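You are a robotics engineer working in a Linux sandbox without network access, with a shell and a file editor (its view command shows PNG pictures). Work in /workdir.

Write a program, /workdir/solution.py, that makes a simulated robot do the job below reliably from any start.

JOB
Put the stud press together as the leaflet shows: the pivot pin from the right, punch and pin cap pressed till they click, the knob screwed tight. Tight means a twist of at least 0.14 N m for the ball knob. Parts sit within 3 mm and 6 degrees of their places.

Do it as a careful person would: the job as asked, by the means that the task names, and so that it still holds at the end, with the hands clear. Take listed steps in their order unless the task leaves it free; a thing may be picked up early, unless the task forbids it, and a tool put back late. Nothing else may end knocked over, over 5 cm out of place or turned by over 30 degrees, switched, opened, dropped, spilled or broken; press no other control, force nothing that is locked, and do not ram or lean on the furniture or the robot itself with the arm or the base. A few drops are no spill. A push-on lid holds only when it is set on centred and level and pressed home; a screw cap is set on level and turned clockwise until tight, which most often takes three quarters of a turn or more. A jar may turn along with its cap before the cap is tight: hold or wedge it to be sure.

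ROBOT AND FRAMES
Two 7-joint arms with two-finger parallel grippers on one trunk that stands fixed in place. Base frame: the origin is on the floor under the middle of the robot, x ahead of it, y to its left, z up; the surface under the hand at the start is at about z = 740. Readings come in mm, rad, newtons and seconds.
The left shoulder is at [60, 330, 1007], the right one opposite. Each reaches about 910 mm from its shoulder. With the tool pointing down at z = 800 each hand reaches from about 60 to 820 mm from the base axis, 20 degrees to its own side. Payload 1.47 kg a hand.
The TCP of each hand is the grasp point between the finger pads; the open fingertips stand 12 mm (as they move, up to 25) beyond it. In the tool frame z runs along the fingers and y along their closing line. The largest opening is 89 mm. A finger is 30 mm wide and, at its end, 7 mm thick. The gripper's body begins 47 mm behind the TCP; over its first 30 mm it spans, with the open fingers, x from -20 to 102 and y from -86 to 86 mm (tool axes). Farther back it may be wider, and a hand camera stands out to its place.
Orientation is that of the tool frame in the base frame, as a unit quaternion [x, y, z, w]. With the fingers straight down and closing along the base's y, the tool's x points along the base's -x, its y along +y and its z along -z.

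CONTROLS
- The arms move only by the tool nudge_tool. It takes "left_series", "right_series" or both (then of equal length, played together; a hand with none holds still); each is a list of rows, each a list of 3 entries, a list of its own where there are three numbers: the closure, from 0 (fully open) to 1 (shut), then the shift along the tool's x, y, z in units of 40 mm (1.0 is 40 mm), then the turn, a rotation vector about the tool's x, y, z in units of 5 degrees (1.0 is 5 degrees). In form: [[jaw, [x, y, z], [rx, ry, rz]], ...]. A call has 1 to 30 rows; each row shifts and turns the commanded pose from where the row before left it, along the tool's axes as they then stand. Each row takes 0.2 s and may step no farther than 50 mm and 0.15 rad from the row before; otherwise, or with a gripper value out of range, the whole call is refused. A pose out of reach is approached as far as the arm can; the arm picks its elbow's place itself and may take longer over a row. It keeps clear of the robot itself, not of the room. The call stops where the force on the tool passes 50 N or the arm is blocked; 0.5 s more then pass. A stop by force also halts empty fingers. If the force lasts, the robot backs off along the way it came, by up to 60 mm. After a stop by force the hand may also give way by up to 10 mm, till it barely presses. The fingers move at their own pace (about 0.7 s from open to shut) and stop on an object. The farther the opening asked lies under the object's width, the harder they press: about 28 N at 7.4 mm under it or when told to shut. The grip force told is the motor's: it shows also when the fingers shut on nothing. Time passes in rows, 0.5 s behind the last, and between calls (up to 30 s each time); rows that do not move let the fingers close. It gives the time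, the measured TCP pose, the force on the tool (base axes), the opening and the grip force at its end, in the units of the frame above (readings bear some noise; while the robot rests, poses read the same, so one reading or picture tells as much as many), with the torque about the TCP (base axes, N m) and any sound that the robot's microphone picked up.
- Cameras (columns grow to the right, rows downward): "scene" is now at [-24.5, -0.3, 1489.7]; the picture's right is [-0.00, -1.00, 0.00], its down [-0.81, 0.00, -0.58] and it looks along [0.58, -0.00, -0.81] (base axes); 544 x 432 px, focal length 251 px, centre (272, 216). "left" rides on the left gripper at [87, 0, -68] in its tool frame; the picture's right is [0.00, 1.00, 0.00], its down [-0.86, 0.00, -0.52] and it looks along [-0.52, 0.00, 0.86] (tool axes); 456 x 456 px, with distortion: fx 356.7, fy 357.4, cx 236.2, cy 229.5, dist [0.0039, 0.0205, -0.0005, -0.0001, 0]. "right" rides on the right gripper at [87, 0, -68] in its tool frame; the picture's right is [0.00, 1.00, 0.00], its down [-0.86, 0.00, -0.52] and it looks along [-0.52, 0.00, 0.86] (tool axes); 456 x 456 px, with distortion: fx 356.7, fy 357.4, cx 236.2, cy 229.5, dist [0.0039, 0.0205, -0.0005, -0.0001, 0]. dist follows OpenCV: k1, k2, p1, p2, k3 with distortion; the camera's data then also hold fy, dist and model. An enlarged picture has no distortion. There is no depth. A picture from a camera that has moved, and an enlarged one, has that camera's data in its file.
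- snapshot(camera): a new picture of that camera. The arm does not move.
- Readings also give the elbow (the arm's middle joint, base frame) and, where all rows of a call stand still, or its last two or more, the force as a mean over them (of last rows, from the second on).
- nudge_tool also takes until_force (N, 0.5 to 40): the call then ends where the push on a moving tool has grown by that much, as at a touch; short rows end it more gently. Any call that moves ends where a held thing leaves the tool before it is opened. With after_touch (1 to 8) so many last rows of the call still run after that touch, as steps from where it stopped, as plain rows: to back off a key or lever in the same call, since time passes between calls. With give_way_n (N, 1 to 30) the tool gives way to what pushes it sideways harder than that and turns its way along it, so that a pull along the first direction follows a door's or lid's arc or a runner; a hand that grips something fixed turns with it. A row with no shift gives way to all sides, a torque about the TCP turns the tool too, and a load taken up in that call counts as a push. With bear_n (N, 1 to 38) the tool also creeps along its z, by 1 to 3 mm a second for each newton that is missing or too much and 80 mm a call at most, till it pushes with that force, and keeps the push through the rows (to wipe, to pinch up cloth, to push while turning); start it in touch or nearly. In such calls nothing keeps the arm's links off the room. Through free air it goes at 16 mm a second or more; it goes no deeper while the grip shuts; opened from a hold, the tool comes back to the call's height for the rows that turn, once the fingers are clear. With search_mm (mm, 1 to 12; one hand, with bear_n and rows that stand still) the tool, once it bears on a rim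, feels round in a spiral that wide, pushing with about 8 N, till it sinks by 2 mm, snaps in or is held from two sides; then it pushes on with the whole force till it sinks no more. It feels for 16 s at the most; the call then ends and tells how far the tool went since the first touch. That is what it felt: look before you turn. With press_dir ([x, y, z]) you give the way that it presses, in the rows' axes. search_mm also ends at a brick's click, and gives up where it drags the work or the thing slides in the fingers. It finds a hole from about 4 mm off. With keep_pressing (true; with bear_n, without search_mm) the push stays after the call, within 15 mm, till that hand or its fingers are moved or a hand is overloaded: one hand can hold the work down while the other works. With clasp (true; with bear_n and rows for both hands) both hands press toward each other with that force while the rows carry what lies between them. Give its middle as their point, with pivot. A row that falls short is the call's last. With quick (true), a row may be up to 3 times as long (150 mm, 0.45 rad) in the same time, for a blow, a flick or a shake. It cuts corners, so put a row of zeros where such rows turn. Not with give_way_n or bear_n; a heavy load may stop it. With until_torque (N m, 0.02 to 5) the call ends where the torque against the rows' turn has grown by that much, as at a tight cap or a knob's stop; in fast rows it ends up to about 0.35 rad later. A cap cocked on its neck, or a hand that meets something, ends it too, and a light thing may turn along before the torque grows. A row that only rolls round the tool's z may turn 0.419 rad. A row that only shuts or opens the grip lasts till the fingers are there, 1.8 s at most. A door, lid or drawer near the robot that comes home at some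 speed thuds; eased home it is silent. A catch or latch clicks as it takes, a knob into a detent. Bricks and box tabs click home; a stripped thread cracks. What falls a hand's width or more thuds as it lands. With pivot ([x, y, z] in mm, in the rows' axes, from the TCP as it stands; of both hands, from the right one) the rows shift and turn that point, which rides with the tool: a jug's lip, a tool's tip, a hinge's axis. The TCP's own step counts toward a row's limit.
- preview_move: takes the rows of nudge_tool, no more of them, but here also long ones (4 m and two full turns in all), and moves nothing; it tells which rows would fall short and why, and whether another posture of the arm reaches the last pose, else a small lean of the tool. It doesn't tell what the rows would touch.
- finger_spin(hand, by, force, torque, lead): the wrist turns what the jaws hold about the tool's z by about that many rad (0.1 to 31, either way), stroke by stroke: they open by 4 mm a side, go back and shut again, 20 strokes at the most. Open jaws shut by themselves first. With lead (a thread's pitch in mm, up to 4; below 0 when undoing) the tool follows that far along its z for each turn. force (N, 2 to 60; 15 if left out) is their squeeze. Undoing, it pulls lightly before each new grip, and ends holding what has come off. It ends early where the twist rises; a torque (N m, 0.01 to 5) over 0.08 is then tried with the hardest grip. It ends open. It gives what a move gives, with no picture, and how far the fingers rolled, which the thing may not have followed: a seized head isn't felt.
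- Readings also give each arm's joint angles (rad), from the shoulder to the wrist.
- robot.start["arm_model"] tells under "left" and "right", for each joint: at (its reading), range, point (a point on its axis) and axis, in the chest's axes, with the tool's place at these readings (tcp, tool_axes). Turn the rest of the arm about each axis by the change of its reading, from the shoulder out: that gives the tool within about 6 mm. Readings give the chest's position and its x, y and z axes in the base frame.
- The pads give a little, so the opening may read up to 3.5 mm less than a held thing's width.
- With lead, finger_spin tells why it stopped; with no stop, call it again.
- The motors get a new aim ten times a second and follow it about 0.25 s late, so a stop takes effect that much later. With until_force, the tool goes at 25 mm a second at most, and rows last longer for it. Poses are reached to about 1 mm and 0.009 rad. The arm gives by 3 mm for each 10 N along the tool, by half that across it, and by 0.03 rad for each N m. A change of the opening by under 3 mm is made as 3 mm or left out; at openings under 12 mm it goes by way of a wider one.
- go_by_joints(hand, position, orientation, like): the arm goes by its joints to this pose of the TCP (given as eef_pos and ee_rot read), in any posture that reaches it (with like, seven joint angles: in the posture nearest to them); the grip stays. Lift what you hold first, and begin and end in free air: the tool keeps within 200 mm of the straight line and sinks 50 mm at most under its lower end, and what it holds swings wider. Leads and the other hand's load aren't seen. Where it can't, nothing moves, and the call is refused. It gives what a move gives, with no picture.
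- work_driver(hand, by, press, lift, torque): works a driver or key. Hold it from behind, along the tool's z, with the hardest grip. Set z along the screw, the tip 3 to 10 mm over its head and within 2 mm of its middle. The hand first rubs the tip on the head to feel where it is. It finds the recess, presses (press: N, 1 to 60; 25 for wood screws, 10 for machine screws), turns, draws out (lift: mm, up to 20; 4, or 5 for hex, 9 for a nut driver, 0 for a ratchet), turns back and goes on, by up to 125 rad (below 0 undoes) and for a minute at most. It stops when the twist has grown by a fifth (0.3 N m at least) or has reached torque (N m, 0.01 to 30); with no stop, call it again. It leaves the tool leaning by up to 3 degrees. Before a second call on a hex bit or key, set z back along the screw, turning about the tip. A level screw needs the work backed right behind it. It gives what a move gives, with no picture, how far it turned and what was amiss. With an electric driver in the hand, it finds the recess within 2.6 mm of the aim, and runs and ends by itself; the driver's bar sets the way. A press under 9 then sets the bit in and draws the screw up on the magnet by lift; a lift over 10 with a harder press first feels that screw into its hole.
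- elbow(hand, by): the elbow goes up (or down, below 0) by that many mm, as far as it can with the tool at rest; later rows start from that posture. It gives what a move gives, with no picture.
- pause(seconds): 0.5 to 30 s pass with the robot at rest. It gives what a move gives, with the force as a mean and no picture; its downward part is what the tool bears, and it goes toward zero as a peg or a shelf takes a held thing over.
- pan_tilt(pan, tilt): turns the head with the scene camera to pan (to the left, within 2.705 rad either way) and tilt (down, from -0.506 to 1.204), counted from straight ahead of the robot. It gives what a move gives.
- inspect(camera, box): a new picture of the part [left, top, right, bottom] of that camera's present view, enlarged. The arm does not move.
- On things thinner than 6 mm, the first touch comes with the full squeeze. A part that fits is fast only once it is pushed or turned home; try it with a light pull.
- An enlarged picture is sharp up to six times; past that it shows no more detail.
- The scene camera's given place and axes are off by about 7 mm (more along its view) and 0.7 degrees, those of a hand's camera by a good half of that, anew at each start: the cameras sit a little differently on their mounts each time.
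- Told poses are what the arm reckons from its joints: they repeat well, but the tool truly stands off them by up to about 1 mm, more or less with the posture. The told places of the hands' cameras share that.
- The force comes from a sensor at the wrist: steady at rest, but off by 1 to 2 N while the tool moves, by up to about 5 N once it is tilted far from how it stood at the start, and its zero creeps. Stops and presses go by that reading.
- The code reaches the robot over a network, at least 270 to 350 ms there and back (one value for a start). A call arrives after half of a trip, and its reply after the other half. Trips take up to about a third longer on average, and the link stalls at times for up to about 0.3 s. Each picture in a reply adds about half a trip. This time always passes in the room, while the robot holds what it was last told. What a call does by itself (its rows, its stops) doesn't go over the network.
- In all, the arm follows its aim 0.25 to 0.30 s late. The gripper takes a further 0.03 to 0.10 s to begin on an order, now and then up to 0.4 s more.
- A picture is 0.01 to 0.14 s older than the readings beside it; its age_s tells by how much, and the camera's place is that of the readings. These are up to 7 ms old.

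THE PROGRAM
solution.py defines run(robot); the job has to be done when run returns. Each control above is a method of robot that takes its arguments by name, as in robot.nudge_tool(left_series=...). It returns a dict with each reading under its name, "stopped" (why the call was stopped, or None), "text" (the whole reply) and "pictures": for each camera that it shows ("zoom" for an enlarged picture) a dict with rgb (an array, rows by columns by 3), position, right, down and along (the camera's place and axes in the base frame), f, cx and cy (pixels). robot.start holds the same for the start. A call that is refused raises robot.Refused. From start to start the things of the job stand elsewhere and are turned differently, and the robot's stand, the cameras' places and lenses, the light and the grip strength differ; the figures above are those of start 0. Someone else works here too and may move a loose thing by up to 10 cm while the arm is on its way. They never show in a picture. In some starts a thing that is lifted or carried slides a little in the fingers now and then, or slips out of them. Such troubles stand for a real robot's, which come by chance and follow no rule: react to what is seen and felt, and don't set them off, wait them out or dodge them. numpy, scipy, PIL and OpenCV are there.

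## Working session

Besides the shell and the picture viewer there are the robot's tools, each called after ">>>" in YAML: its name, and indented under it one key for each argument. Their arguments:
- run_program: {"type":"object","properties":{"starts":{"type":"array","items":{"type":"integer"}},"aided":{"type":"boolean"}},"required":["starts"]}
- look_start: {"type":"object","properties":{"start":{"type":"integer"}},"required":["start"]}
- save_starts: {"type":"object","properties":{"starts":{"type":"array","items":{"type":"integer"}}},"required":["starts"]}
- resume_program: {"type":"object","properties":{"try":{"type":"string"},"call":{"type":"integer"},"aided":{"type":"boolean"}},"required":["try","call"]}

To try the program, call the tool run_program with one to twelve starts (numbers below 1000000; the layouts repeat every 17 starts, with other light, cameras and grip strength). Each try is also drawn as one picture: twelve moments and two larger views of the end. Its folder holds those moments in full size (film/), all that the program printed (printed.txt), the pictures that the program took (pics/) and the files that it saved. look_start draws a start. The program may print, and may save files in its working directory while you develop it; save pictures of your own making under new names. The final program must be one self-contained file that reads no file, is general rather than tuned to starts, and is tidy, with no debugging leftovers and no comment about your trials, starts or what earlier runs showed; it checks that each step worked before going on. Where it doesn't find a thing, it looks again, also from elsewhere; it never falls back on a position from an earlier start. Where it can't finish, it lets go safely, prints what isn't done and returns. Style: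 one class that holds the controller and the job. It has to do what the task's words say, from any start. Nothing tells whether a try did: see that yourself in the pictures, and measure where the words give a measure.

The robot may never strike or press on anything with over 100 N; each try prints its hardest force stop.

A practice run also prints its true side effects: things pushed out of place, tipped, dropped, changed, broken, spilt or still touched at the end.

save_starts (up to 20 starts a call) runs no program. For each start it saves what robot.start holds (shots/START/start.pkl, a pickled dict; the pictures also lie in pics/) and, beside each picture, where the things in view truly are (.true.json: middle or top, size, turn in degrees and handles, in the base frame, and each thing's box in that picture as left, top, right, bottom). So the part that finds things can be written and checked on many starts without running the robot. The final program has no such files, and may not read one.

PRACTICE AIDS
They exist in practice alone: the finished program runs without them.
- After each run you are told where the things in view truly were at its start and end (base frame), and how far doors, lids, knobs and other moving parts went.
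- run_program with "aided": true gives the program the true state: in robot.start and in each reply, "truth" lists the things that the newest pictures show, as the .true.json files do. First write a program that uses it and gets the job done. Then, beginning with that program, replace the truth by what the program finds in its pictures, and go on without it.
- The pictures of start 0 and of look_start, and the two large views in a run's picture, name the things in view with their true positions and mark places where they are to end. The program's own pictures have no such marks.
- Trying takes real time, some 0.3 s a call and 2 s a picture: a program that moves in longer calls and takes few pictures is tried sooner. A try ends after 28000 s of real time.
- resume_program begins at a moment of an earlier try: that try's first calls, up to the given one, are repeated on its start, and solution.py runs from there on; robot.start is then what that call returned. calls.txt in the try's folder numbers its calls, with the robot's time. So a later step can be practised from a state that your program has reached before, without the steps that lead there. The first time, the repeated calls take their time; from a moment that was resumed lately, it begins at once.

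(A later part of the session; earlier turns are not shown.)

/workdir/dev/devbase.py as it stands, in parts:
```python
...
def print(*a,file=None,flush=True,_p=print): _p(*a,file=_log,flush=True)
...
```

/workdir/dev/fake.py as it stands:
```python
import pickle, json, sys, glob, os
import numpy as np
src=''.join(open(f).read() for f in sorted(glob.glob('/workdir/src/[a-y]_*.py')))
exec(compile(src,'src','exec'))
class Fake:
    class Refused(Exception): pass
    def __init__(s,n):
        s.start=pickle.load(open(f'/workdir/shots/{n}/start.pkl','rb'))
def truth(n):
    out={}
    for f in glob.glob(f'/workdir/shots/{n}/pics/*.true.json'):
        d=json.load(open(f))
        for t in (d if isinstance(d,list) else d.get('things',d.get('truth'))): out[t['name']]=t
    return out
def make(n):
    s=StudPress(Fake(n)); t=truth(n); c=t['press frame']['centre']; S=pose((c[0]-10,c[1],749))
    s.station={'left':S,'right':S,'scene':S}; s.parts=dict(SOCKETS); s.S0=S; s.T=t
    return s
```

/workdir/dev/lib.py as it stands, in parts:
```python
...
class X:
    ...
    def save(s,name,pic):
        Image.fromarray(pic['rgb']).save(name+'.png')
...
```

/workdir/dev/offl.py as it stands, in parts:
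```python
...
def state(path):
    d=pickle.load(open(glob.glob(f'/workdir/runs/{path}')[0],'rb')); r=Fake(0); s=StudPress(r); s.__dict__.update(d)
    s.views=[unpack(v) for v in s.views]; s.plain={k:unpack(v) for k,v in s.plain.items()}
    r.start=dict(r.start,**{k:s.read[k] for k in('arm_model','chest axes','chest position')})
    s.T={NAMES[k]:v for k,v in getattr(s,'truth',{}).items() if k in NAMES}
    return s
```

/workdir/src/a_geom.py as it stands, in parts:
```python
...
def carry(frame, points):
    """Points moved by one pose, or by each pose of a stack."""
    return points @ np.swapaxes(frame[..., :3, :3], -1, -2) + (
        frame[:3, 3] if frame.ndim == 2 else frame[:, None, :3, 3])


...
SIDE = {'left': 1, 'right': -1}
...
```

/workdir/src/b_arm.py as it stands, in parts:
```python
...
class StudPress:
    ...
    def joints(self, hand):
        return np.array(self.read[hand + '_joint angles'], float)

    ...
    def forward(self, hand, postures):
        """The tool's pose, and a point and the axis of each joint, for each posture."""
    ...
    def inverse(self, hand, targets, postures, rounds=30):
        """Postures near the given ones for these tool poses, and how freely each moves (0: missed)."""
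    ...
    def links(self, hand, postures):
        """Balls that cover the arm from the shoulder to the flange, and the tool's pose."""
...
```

```bash
cd /workdir && cat > /tmp/t2.py <<'E'
exec(open('/workdir/dev/offl.py').read())
s=state('023_start16/s_die.pkl')
def fix(h,q,p):
    q=np.array(q,float); T=s.forward(h,q[None])[0][0].copy(); T[:3,3]=p; return s.inverse(h,T,q[None],10)[0][0]
def show(t,ql,qr):
    out=[]
    P={}
    for h,q in (('left',ql),('right',qr)):
        b,r,T=s.links(h,q[None]); T=T[0]
        b=np.vstack([b[0],carry(T,np.array([[0,0,-120.],[0,0,-60],[0,0,0],[90,0,-80]]))]); r=np.r_[r,55,55,30,25]
        col=carry(inv(s.station[h]),np.array([[60,SIDE[h]*330,z] for z in (780,850,930,1007)],float))
        P[h]=np.vstack([b,col]),np.r_[r,[70]*4]
    D=norm(P['left'][0][:,None]-P['right'][0],axis=2); G=D-P['left'][1][:,None]-P['right'][1]
    i,j=np.unravel_index(G.argmin(),G.shape); print(t,'gap',G.min().round(),'dist',D[i,j].round(),'L',i,'R',j)
    for h in s.hands:
        b,r=P[h]; D=norm(b[7:19,None]-b[[0,1,19,20,21,22]],axis=2)-r[7:19,None]-70; print('    own',h,D.min().round(),np.unravel_index(D.argmin(),D.shape),'wrist',carry(s.station[h],b[10]).round())
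R0=s.joints('right')
show('die done',s.joints('left'),R0)
show('#86',fix('left',[1.5,.8,-.2,1.7,-.7,1.7,2.1],(-77,-16,80.5)),R0)
show('#88/92',fix('left',[1.5,.6,-.1,1.8,-.6,1.7,2.2],(-149.3,-10.4,90.7)),R0)
show('#106',fix('left',[-1.1,-.7,.5,2.1,.3,1.7,2.5],(-78,410,370)),fix('right',[-.3,.8,.9,.9,.2,2.1,1.3],(88,-109,344)))
show('#108',fix('left',[-1.1,-.7,.5,2.1,.3,1.7,2.5],(-78,410,370)),fix('right',[-.2,.7,1.1,1.5,.7,2.0,.9],(-118.7,30,370)))
for t,q,p in (('#123',[0.4,0.1,0.2,2.4,-0.5,2.1,2.8],(-189.8,338.3,239.5)),('#127',[0.4,0.2,0.3,2.6,-0.7,2.3,2.6],(-203,380,280)),('#128',[0.3,0.3,0.5,2.9,-0.9,2.5,2.3],(-184,384,317)),('#130',[1.3,.5,.2,2,-1.3,1.9,2.6],(-81.9,-46.8,192.6))):
    show(t,fix('left',q,p),R0*0+[-.16,.13,.96,1.93,-.12,1.13,.84])
print(s.robot.start['arm_model']['left']['range'])
E
timeout 500 python3 /tmp/t2.py; sed -n 29,34p runs/024_start16/log.txt | cut -c1-150;  grep -h REFUSED runs/0*/log.txt | cut -d' ' -f2- | sort | uniq -c
```

```text
die done gap 36.0 dist 161.0 L 9 R 0
    own left 154.0 (np.int64(0), np.int64(1)) wrist [ 244. -200.  979.]
    own right 157.0 (np.int64(0), np.int64(1)) wrist [ 653. -188. 1076.]
#86 gap 57.0 dist 177.0 L 11 R 0
    own left 148.0 (np.int64(0), np.int64(1)) wrist [ 188. -169.  957.]
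    own right 157.0 (np.int64(0), np.int64(1)) wrist [ 653. -188. 1076.]
#88/92 gap 42.0 dist 162.0 L 11 R 0
    own left 142.0 (np.int64(0), np.int64(1)) wrist [ 139. -147. 1007.]
    own right 157.0 (np.int64(0), np.int64(1)) wrist [ 653. -188. 1076.]
#106 gap 408.0 dist 548.0 L 2 R 22
    own left 131.0 (np.int64(0), np.int64(1)) wrist [ 289.  374. 1368.]
    own right 157.0 (np.int64(0), np.int64(1)) wrist [ 613. -252. 1271.]
#108 gap 248.0 dist 348.0 L 0 R 17
    own left 131.0 (np.int64(0), np.int64(1)) wrist [ 289.  374. 1368.]
    own right 155.0 (np.int64(0), np.int64(1)) wrist [ 531.  -65. 1170.]
#123 gap 38.0 dist 148.0 L 10 R 15
    own left 71.0 (np.int64(10), np.int64(5)) wrist [ 336.  131. 1077.]
    own right 139.0 (np.int64(0), np.int64(1)) wrist [ 368.  -48. 1220.]
#127 gap 77.0 dist 182.0 L 11 R 16
    own left 46.0 (np.int64(9), np.int64(5)) wrist [274. 141. 999.]
    own right 139.0 (np.int64(0), np.int64(1)) wrist [ 368.  -48. 1220.]
#128 gap 157.0 dist 262.0 L 5 R 11
    own left 39.0 (np.int64(8), np.int64(5)) wrist [198. 169. 939.]
    own right 139.0 (np.int64(0), np.int64(1)) wrist [ 368.  -48. 1220.]
#130 gap 41.0 dist 101.0 L 17 R 17
    own left 136.0 (np.int64(0), np.int64(1)) wrist [ 101. -121. 1002.]
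    own right 139.0 (np.int64(0), np.int64(1)) wrist [ 368.  -48. 1220.]
[[-3.05433, 3.05433], [-2.02458, 2.05949], [-3.05433, 3.05433], [-0.05236, 3.15905], [-3.05433, 3.05433], [-1.65806, 3.10669], [-3.05433, 3.05433]]
#110 t204 go_by r [-219.8, 57.1, 391.4] w 46.0 F [-0.2, 1.0, -0.5]  ('dq', 0.01, [-0.2, 0.7, 1.1, 1.8, 0.9, 1.9, 0.7]) 
#111 t205 go_by r [-309.6, 66.6, 405.1] w 46.0 F [-0.1, 1.1, -0.4]  ('dq', 0.0, [-0.2, 0.7, 1.2, 2.1, 1.1, 1.8, 0.4]) 
#112 t208 go_by r [-266.4, 114.2, 160.0] w 46.0 F [-0.8, 0.5, -0.5]  ('dq', 0.02, [0.3, 0.7, 0.9, 1.8, 0.3, 1.4, 0.8]) 
#113 t210 go_by r [-86.9, 218.0, 86.9] w 46.0 F [-0.2, 0.3, -0.1]  ('dq', 0.03, [0.7, 0.7, 0.6, 1.5, -0.4, 1.0, 1.1]) 
#114 inspect right
  M1 spring r at [-86.9, 217.6, -0.2] ax [-0.002, -0.003, -1.0] d [-0.2, -0.5, -0.1] 0.2 r-f 0.1 ev [0.59] sh [0.72] ('true', [-87.0, 218.0, 13.0], 0)
     10 go_by_joints REFUSED it found no way there; nothing moved
      1 inspect REFUSED -30 is not a number from 0 to 456
      1 inspect REFUSED 500 is not a number from 0 to 456
```

```bash
cd /workdir && python3 - <<'E'
from PIL import Image
d='/workdir/runs/024_start16/'
M=Image.new('RGB',(1500,1000))
k=0
for n in ('M02','M03','M04'):
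    im=Image.open(d+n+'_spring.jpg'); w=im.size[0]
    for j,x in enumerate((w-912,w-456)):
        M.paste(im.crop((x+100,100,x+356,356)).resize((500,500),Image.BICUBIC),(500*k,500*j))
    k+=1
M.save('m1.png')
E
```

```text
(no output)
```

View /workdir/m1.png

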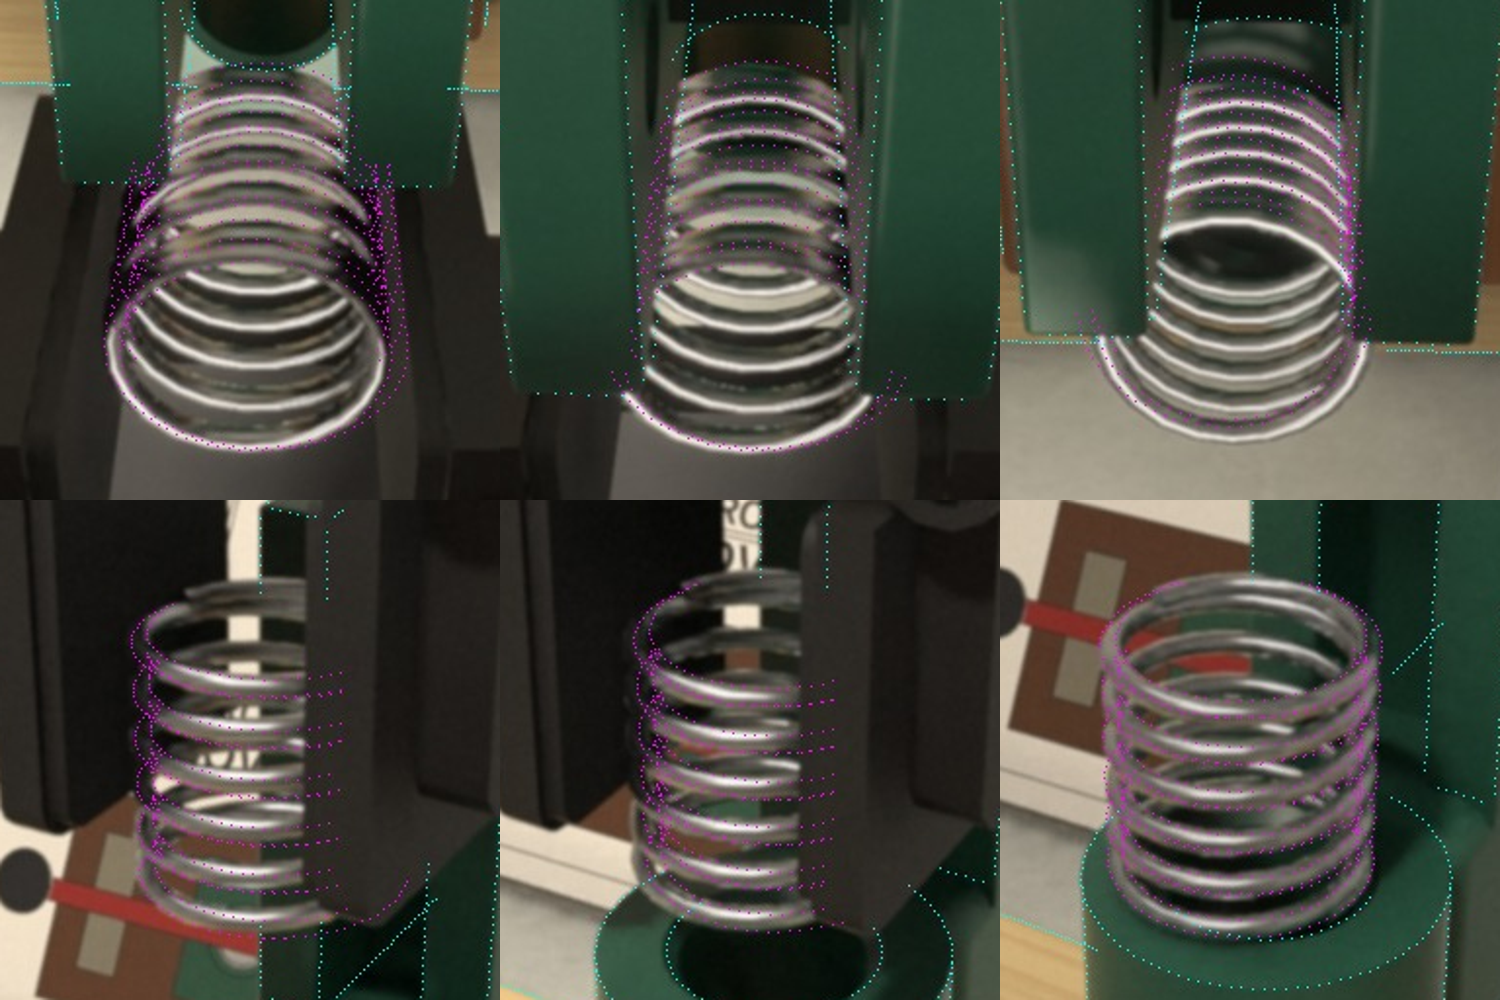

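```bash
cd /workdir && wc -l src/* dev/* && cat src/a_geom.py
```

```text
   375 src/a_geom.py
   320 src/b_arm.py
   397 src/c_eye.py
   247 src/d_job.py
    44 dev/ba.py
     3 dev/build.sh
    79 dev/devbase.py
    32 dev/e1.py
    20 dev/e10.py
    36 dev/e11.py
    12 dev/e12.py
    40 dev/e2.py
    17 dev/e3.py
     7 dev/e4.py
     5 dev/e5.py
    15 dev/e6.py
     9 dev/e7.py
     9 dev/e8.py
     2 dev/e9.py
    18 dev/fake.py
    41 dev/fit1.py
    22 dev/fit2.py
    27 dev/fit3.py
    33 dev/kin.py
    19 dev/last.sh
    60 dev/lib.py
     7 dev/meas.py
    14 dev/mont.py
    53 dev/offl.py
     9 dev/steps.py
   107 dev/vis0.py
     1 dev/x1.npy
  2080 total
"""Assembles the stud press from its leaflet with two arms.

Lengths are in mm.  Everything is planned in the station frame: its origin lies on the board's
top under the ram's axis, x points from the lever's knob to the fork, y to the left, z up.
A part's own z axis is the way in which it is pushed home.
"""
import collections
import itertools
from types import SimpleNamespace

import cv2
import numpy as np
from numpy.linalg import inv, norm
from scipy.optimize import least_squares
from scipy.spatial.transform import Rotation


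# ---------------------------------------------------------------- geometry

def pose(at=(0, 0, 0), turn=(0, 0, 0)):
    """A 4x4 pose from a position and a rotation vector in degrees, or a stack of such poses."""
    out = np.zeros(np.broadcast_shapes(np.shape(at), np.shape(turn))[:-1] + (4, 4))
    out[..., :3, :3] = Rotation.from_rotvec(np.radians(turn)).as_matrix()
    out[..., :3, 3], out[..., 3, 3] = at, 1
    return out


def carry(frame, points):
    """Points moved by one pose, or by each pose of a stack."""
    return points @ np.swapaxes(frame[..., :3, :3], -1, -2) + (
        frame[:3, 3] if frame.ndim == 2 else frame[:, None, :3, 3])


def unit(vector):
    return np.asarray(vector, float) / np.maximum(norm(vector, axis=-1, keepdims=True), 1e-9)


def angle(a, b):
    """The angle between two directions, in degrees."""
    return np.degrees(np.arccos(np.clip(unit(a) @ unit(b), -1, 1)))


def realigned(old, new):
    """A round part's new pose, spun about its axis so that it differs least from the old one."""
    turn = unit(np.cross(old[:3, 2], new[:3, 2])) * angle(old[:3, 2], new[:3, 2])
    return pose(new[:3, 3], turn) @ pose(-old[:3, 3]) @ old


def box(x, y, z, frame=np.eye(4), fillet=0.0):
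    ends = np.array([x, y, z], float)
    return 'box', frame @ pose(ends.mean(1)), np.r_[abs(ends[:, 1] - ends[:, 0]) / 2, fillet]


def lathe(profile, frame=np.eye(4)):
    """A body of revolution about z; its profile lists (z, radius) with z rising on the outside."""
    return 'lathe', frame, np.array(profile, float)


def moved(things, frame):
    return [(kind, frame @ at, data) for kind, at, data in things]


def solids(shapes, frame=np.eye(4)):
    """Shapes as boxes and cylinders: (kind, pose, half sizes)."""
    out = []
    for kind, at, data in shapes:
        if kind == 'box':
            out.append((kind, frame @ at, data[:3]))
            continue
        for (z0, r0), (z1, r1) in zip(data, data[1:]):
            if z1 > z0 and min(r0, r1) > 0:
                middle = frame @ at
                middle[:3, 3] += middle[:3, 2] * (z0 + z1) / 2
                out.append(('cylinder', middle, np.array([min(r0, r1)] * 2 + [(z1 - z0) / 2])))
    return out


def distance(points, things, far=80.0):
    """The signed distance of each point from the nearest solid, up to far."""
    flat = points.reshape(-1, 3).astype(np.float32)
    out = np.full(len(flat), far, np.float32)
    low, high = flat.min(0) - far, flat.max(0) + far
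    for kind, at, half in things:
        reach = abs(at[:3, :3]) @ half
        if (at[:3, 3] + reach < low).any() or (at[:3, 3] - reach > high).any():
            continue
        at = at.astype(np.float32)
        x, y, z = abs(at[:3, :3].T @ flat.T - (at[:3, 3] @ at[:3, :3])[:, None])
        if kind == 'ball':
            np.minimum(out, np.sqrt(x * x + y * y + z * z) - float(half[0]), out=out)
            continue
        if kind == 'cylinder':
            x = np.sqrt(x * x + y * y)
            y = np.full_like(x, -far)
        x, y, z = x - float(half[0]), y - float(half[1]), z - float(half[2])
        outside = np.sqrt(np.maximum(x, 0) ** 2 + np.maximum(y, 0) ** 2 + np.maximum(z, 0) ** 2)
        np.minimum(out, outside + np.minimum(np.maximum(np.maximum(x, y), z), 0), out=out)
    return out.reshape(points.shape[:-1])


def skin(things, step):
    """Points on the surfaces of solids, about step apart."""
    out = []
    for kind, at, half in things:
        axes = [np.linspace(-h, h, int(2 * h / step) + 2) for h in half]
        if kind == 'box':
            grid = np.stack(np.meshgrid(*axes), -1).reshape(-1, 3)
            grid = grid[np.isclose(abs(grid), half).any(1)]
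        else:
            round_ = np.linspace(0, 2 * np.pi, max(8, int(6.3 * half[0] / step)), endpoint=False)
            grid = np.array([[half[0] * np.cos(a), half[0] * np.sin(a), z] for a in round_ for z in axes[2]])
        out.append(carry(at, grid))
    return np.vstack(out)


def cover(points, eye, things, shrink=0.3):
    """The share of the way from each point to the eye at which it leaves the last solid; 0 if it is free."""
    out = np.zeros(len(points))
    for kind, at, half in things:
        start = (points - at[:3, 3]) @ at[:3, :3]
        ray = (eye - at[:3, 3]) @ at[:3, :3] - start + 1e-7
        size = half - np.minimum(shrink, half / 2)
        low, high = (-size - start) / ray, (size - start) / ray
        near, far = np.minimum(low, high), np.maximum(low, high)
        if kind != 'box':
            n = 2 if kind == 'cylinder' else 3
            a, b = (ray[:, :n] ** 2).sum(1), (start[:, :n] * ray[:, :n]).sum(1)
            root = np.sqrt(np.maximum(b * b - a * ((start[:, :n] ** 2).sum(1) - size[0] ** 2), 0))
            near[:, :n], far[:, :n] = ((-b - root) / a)[:, None], ((-b + root) / a)[:, None]
        far = np.minimum(far.min(1), 1)
        out = np.maximum(out, far * (near.max(1) < far))
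    return out


def outline(shapes, eye, step):
    """Points and tangents of the edges and silhouettes that the shapes show to the eye."""
    points, tangents = [np.zeros((0, 3))], [np.zeros((0, 3))]

    def line(at, a, b):
        count = int(norm(b - a) / step + 0.7)
        share = (np.arange(count)[:, None] + 0.5) / max(count, 1)
        points.append(carry(at, a + share * (b - a)))
        tangents.append(np.tile(at[:3, :3] @ unit(b - a), (count, 1)))

    for kind, at, data in shapes:
        local = (eye - at[:3, 3]) @ at[:3, :3]
        if kind == 'box':
            core, fillet = data[:3] - data[3], data[3]
            for axis, one, two in itertools.product(range(3), (-1, 1), (-1, 1)):
                sign, along = np.roll([0, one, two], axis), np.eye(3)[axis]
                facing = (sign * local > data[:3]).sum()
                if facing:
                    out = unit(sign if facing == 2 else np.cross(along, local - sign * core))
                    middle = sign * core + out * np.sign(out @ sign) * fillet
                    line(at, middle - along * core, middle + along * core)
            continue
        slopes = unit(np.diff(data, axis=0))
        for i, (z, r) in enumerate(data):
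            faces = slopes[max(i - 1, 0):i + 1]
            turn = np.linspace(0, 2 * np.pi, int(6.3 * r / step), endpoint=False)
            out = np.c_[np.cos(turn), np.sin(turn), 0 * turn]
            rim = out * r + [0, 0, z]
            front = [((out * dz - [0, 0, dr]) * (local - rim)).sum(1) > 0 for dz, dr in faces]
            smooth = len(faces) == 2 and faces[0] @ faces[1] > 0.9
            seen = front[0] ^ front[-1] if smooth else front[0] | front[-1]
            points.append(carry(at, rim[seen]))
            tangents.append(np.c_[-out[:, 1], out[:, 0], 0 * turn][seen] @ at[:3, :3].T)
        for (z0, r0), (z1, r1) in zip(data, data[1:]):
            if z1 - z0 > 2:
                cosine = (r0 + (r1 - r0) / (z1 - z0) * (local[2] - z0)) / max(norm(local[:2]), 1e-6)
                for side in (-1, 1) if abs(cosine) < 1 else ():
                    turn = np.arctan2(local[1], local[0]) + side * np.arccos(cosine)
                    out = np.array([np.cos(turn), np.sin(turn), 0])
                    line(at, out * r0 + [0, 0, z0], out * r1 + [0, 0, z1])
    points, tangents = np.vstack(points), np.vstack(tangents)
    seen = cover(points, eye, solids(shapes), 1.2) == 0
    return points[seen], tangents[seen]


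def fingertip(width):
    """How far the fingertips stand beyond the TCP at this opening."""
    return np.sqrt(55 ** 2 - (width / 2 - 9) ** 2) - 30.3


def gripper(width):
    """The two pads, and the rest of the hand, in the tool frame."""
    tip, half = fingertip(width), width / 2
    pads, rest = [], [
        box((-21, 25), (-52, 52), (-85, -46)), box((-38, 38), (-52, 52), (-165, -85)),
        box((-54, -28), (-21, 21), (-118, -80)), box((70, 109), (-13, 13), (-100, -60)),
        box((38, 88), (-6, 6), (-128, -85))]
    knuckle = 51 + 0.39 * width
    for s in (-1, 1):
        pads.append(box((-15.5, 15.5), (s * half, s * (half + 6.5)), (tip - 39, tip)))
        rest += [box((-8, 8), (s * (half + 6.5), s * (half + 13)), (tip - 39, tip - 7)),
                 box((-14, 14), (s * half, s * (half + 19)), (-48, tip - 39)),
                 box((-7, 7), (s * (half + 19), s * knuckle), (-50 - 0.35 * width, tip - 54))]
    return pads, rest


def pointing(at, along, camera):
    """A tool pose from the fingers' direction and the side on which the camera is to ride."""
    out, across = pose(at), unit(np.cross(along, camera))
    out[:3, :3] = np.c_[np.cross(across, unit(along)), across, unit(along)]
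    return out


def grasp(tilt, x, z, along=0.0):
    """A part's pose in the tool frame: the point along its axis lies at x, z between the pads."""
    return pose((x, 0, z), (0, tilt, 0)) @ pose((0, 0, -along))


# ---------------------------------------------------------------- pictures

def picture(camera, data, arms=()):
    """A view: one picture with its camera's data, the arms as they stood, and room for derived maps."""
    told = pose(data['position'])
    told[:3, :3] = Rotation.from_matrix(np.c_[data['right'], data['down'], data['along']]).as_matrix()
    rgb = cv2.GaussianBlur(np.array(data['rgb'], np.float32), (0, 0), 0.8) + 2
    return SimpleNamespace(
        camera=camera, arms=arms, told=told, rgb=rgb, image=np.sqrt(rgb * (120 / np.median(rgb))) * 16, maps={},
        f=float(data['f']), centre=np.array([data['cx'], data['cy']], np.float32) - 0.5, size=np.array(rgb.shape[1::-1]))


def project(view, points):
    return points[..., :2] / np.maximum(points[..., 2:], 1) * view.f + view.centre


def inside(view, pixels, margin=0):
    return ((pixels > margin) & (pixels < view.size - 1 - margin)).all(-1)


def sample(view, values, pixels):
    """A map's values at some pixels; the map's border stands for all that lies outside."""
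    x, y = (np.clip(pixels[..., i] + 0.5, 0, view.size[i] - 1).astype(np.int32) for i in (0, 1))
    return values.reshape((-1,) + values.shape[2:]).take(y * view.size[0] + x, axis=0)


def edge_map(view, blur):
    """The edges' directions as doubled angles, spread over about blur pixels."""
    blur = 1.5 ** round(np.log(np.clip(blur, 0.7, 25)) / np.log(1.5))
    if 'edges' not in view.maps:
        x, y = (cv2.Sobel(view.image, -1, i, 1 - i, scale=1 / 8) for i in (1, 0))
        xx, yy, xy = (x * x).sum(2), (y * y).sum(2), (x * y).sum(2)
        view.maps['edges'] = np.dstack([yy - xx, -2 * xy]) / (cv2.dilate(xx + yy, np.ones((3, 3))) + 25)[..., None]
    if blur not in view.maps:
        near, wide = (cv2.GaussianBlur(view.maps['edges'], (0, 0), blur * k) for k in (1, 3))
        spread = (near - 0.6 * wide) * 1.3 * np.hypot(1, blur)
        spread /= np.maximum(norm(spread, axis=2, keepdims=True), 1)
        spread[[0, -1]] = spread[:, [0, -1]] = 0
        view.maps[blur] = spread.astype(np.float32)
    return view.maps[blur]


def tint_map(view, colour, white):
    """How much each pixel looks like a colour, from 0 to 1."""
    key = colour, *white
    if key not in view.maps:
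        r, g, b = np.log(view.rgb / white).transpose(2, 0, 1)
        sign = {'red': r - g - 0.55, 'green': np.minimum(g - r - 0.12, g - b + 0.1),
                'yellow': np.minimum(g - b - 0.68, g - r + 0.6), 'white': np.minimum(b + 0.7, b - r + 0.65),
                'black': np.minimum(-0.45 - g, 0.25 - abs(r - g)),
                'steel': np.minimum(0.27 - abs(r - g - 0.07), g - b + 0.15)}[colour]
        view.maps[key] = cv2.GaussianBlur(np.clip(sign * 5 + 0.5, 0, 1), (0, 0), 1.5)
    return view.maps[key]


def nearest_edges(view, pixels, normals, reach):
    """How far along its normal each pixel lies from an edge, and how clear that edge is."""
    steps = np.arange(-reach - 1, reach + 1.1, 0.5)
    profile = 0
    for aside in (-2, 0, 2):
        at = pixels[:, None] + normals[:, None] * steps[:, None] + normals[:, None, ::-1] * [aside, -aside]
        profile += cv2.remap(view.image, at.astype(np.float32), None, cv2.INTER_CUBIC,
                             borderMode=cv2.BORDER_REPLICATE) / 3
    slope = norm(profile[:, 2:] - profile[:, :-2], axis=2)
    before, here, after, steps = slope[:, :-2], slope[:, 1:-1], slope[:, 2:], steps[2:-2]
    peaks = (here >= before) * (here > after) * np.minimum(here, 12)
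    best = np.arange(len(pixels)), (peaks * np.exp(-1.4 * (steps / reach) ** 2)).argmax(1)
    bend = np.minimum(before - 2 * here + after, -1e-6)
    return steps[best[1]] + np.clip(0.25 * (before - after)[best] / bend[best], -0.5, 0.5), peaks[best] / 12


# ---------------------------------------------------------------- the press and its parts

UP, DOWN = np.array([0.0, 0.0, 1.0]), (180, 0, 0)
SIDE = {'left': 1, 'right': -1}
TABLE, PLINTH, HOLDER = -9.0, 21.0, 41.2
PIVOT, LEVER_ARM, CHEEK = np.array([37.8, 0.0, 204.9]), 165.0, 14.6
WOOD = np.array([1.2, 1.0, 0.62])
CAMERA = pose((87, 0, -68), (0, -31.16, 0)) @ pose(turn=(0, 0, 90))

FRAME = [
    lathe([(36.7, 17.9), (52.1, 17.9), (52.1, 5.8)]),
    lathe([(121.8, 0), (121.8, 17.9), (158.5, 17.9), (158.5, 10.8)]),
    box((21.7, 55.7), (6.1, CHEEK), (157.5, 217.4), fillet=1.2),
    box((21.7, 55.7), (-CHEEK, -6.1), (157.5, 217.4), fillet=1.2),
    lathe([(CHEEK, 4.1), (CHEEK, 0)], pose(PIVOT, (90, 0, 0))),
    lathe([(CHEEK, 4.1), (CHEEK, 0)], pose(PIVOT, (-90, 0, 0)))]
BOARD = [box((-45, 115), (-211, -179), (0, HOLDER), fillet=0.5),
         box((-135, 144.7), (-244.4, 244.4), (TABLE, 0), fillet=1.8)]
CASTING = [
    box((-105, 125), (-55.2, 55.2), (0, PLINTH), fillet=4.5), box((-28, 110), (-37, 37), (PLINTH, 36.7)),
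    box((14, 62), (-14, 14), (123, 157)), box((55, 88), (-14, 14), (100, 146)),
    box((62, 103), (-14, 14), (36, 112)), box((52, 62), (-14, 14), (36, 46)),
    box((29.7, 55.7), (-6.1, 6.1), (157, 194.2)), box((48.7, 55.7), (-6.1, 6.1), (194.2, 210))]
RING = [lathe([(0, 18.5), (4.3, 18.5), (4.3, 13.3)], pose((77.8, 122.6, 0)))]
LEAFLET = [box((0, 1), (-210, 210), (0, 297), pose((-96, 0, 0), (0, 26.8, 0))), box((-50, 97), (-210, 210), (0, 80)),
           box((0, 80), (-210, 210), (80, 180))]
BENCH = [box((-260, 700), (-1500, 1500), (-100, TABLE))]
NEIGHBOURS = [
    box((-185, 285), (-522, -268), (TABLE, 32)), box((-170, 270), (-505, -290), (TABLE, 62)),
    box((-90, 125), (282, 478), (TABLE, 36)), box((20, 200), (-800, -560), (TABLE, 90)),
    box((230, 700), (-1200, -520), (TABLE, 280))]

SHAPES = {
    'die': [lathe([(-12.3, 0), (-12.3, 11), (-11.3, 12), (0, 12), (0, 5), (11, 5), (12, 4), (12, 0)])],
    'spring': [lathe([(-26, 11), (-26, 13), (0, 13), (0, 11)])],
    'ram': [lathe([(-10, 0), (-10, 13), (-9, 14), (0, 14), (0, 9.5), (84.5, 9.5), (86, 8), (86, 4.4)])],
    'punch': [lathe([(-14, 0), (-10.8, 8.9), (0, 8.9), (0, 4), (10, 4), (11, 3), (11, 0)])],
    'lever': [box((-6, LEVER_ARM - 10), (-6, 6), (-10, 10)), box((-10, -6), (-6, 6), (-4, 4)),
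              lathe([(-22, 0), (-22, 3), (-21, 4), (-10, 4), (-10, 11), (-9, 12), (10, 12), (10, 0)],
                    pose((LEVER_ARM, 0, 0))),
              lathe([(6, 4.4), (6, 0)], pose(turn=(90, 0, 0))), lathe([(6, 4.4), (6, 0)], pose(turn=(-90, 0, 0)))],
    'pin': [lathe([(-13.3, 0), (-13.3, 9), (-12.3, 10), (0, 10), (0, 4), (30, 4), (30, 3), (40, 3), (40, 0)])],
    'cap': [lathe([(-15, 0), (-15, 7), (-13, 9), (0, 9), (0, 3.5)])],
    'knob': [lathe([(-22 - 17 * np.cos(a), 17 * np.sin(a)) for a in np.radians(range(0, 141, 20))]
                   + [(0, 11), (0, 4)])]}
COILS = [lathe([(z + dz, r) for z in np.linspace(-25, -1, 6) for dz, r in ((-0.9, 11.5), (0, 13), (0.9, 11.5))])]
SOCKETS = {'die': pose((-20, -195, HOLDER), DOWN), 'punch': pose((35, -195, HOLDER), DOWN),
           'pin': pose((90, -195, HOLDER), DOWN)}
GOALS = {
    'die': pose((0, 0, 52.1), DOWN), 'spring': pose((0, 0, 158.5), DOWN), 'ram': pose((0, 0, 184.5), DOWN),
    'punch': pose((0, 0, 98.5)), 'lever': pose(PIVOT, (0, 180, 0)),
    'pin': pose(PIVOT - [0, CHEEK, 0], (-90, 0, 0)), 'cap': pose(PIVOT + [0, CHEEK, 0], (90, 0, 0)),
    'knob': pose(PIVOT + [-LEVER_ARM, 0, 10], DOWN)}
HOVER = {'die': 17, 'spring': 10, 'ram': 92, 'punch': -8, 'lever': 30, 'pin': 46, 'cap': 16, 'knob': 18}
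WATCHED = {'die': [(0, 0, 8), (0, 0, -3)], 'spring': [(0, 0, -2), (0, 0, -13)], 'ram': [(0, 0, 15), (0, 0, 80)],
           'punch': [(0, 0, 6)], 'lever': [(25, 0, -10), (60, 0, 0)], 'pin': [(0, 0, -3)], 'cap': [(0, 0, -3)],
           'knob': [(0, 0, -3), (0, 0, -12)]}
SPARE = 20
# Grips as (the part's pose in the tool frame, its width there).  A part can be fitted from a grip
# on its head; a grip on its stem serves to pass it to the other hand the right way round.
HEAD_GRIPS = {
    'die': [(grasp(-70, -20.2, 16), 24), (grasp(-80, -18.7, 15), 24), (grasp(-90, -17, 14.5), 24)],
    'spring': [(grasp(0, 0, 32), 26), (grasp(-90, -18, 14), 26), (grasp(90, 18, 14), 26)],
    'ram': [(grasp(0, 0, 25.5), 28)],
    'punch': [(grasp(90, 16.7, 17.5), 17.6), (grasp(100, 16.7, 15), 17.6), (grasp(0, 0, 26.5), 17.6)],
    'lever': [(pose((75, 0, 17), (0, 0, 180)), 12), (pose((-75, 0, 17)), 12),
              (pose((-90, 0, 20), (90, 0, 0)), 20), (pose((-90, 0, 20), (-90, 0, 0)), 20)],
    'pin': [(grasp(0, 0, 26.5), 20), (grasp(-90, -17.5, 16.5), 20), (grasp(90, 17.5, 16.5), 20)],
    'cap': [(grasp(0, 0, 27), 18), (grasp(0, 0, 31.5), 18), (grasp(-90, -17.5, 17.5), 18), (grasp(90, 17.5, 17.5), 18)],
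    'knob': [(grasp(0, 0, 15, -22), 34)]}
STEM_GRIPS = {
    'die': [(grasp(180, 0, 26.5), 10)],
    'ram': [(grasp(180, 0, 0, 86), 19), (grasp(-90, 0, 16, 36), 19), (grasp(90, 0, 16, 36), 19)],
    'punch': [(grasp(180, 0, 26.5), 8)],
    'pin': [(grasp(180, 0, 0, 40), 8)],
    'cap': [(grasp(180, 0, 18.5), 18)],
    'knob': [(grasp(tilt, 0, 13, -22), 34) for tilt in (-90, 90)]}

# What the eye goes by: shapes, colour, points that have this colour, and the tilts at which a thing rests.
LOOKS = {
    'press': (FRAME + BOARD + CASTING[:1] + RING, 'green', [(0, 0, 140), (20, 0, 36), (40, 10, 180)], [0]),
    'leaflet': (LEAFLET[:1], 'white', [(-78, y, 10) for y in (-200, -100, 0, 100, 200)], [0]),
    'lever': (SHAPES['lever'], 'red', [(x, 0, 0) for x in (10, 60, 110, 150)], [180, 90, -90]),
    'knob': (SHAPES['knob'], 'black', [(0, 0, -22)], [180, 107]),
    'cap': (SHAPES['cap'], 'yellow', [(5, 0, -8), (0, 5, -8), (0, -5, -8)], [180, 0, 90]),
    'ram': (SHAPES['ram'], 'steel', [(0, 0, z) for z in (0, 25, 50, 77)], [0, 93, 65, 45, 180]),
    'spring': (COILS, 'steel', [(0, 0, -13)], [180, 90]),
    'die': (SHAPES['die'], 'yellow', [(0, 0, -6), (0, 0, 6)], [0, 90, 120]),
    'punch': (SHAPES['punch'], 'black', [(0, 0, -6), (0, 0, 3)], [90, 115]),
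    'pin': (SHAPES['pin'], 'steel', [(0, 0, -6), (0, 0, 20)], [0, 100])}
MIDDLES = {name: np.mean(look[2], 0) for name, look in LOOKS.items()}
ROUND = [name for name in SHAPES if name != 'lever']
```

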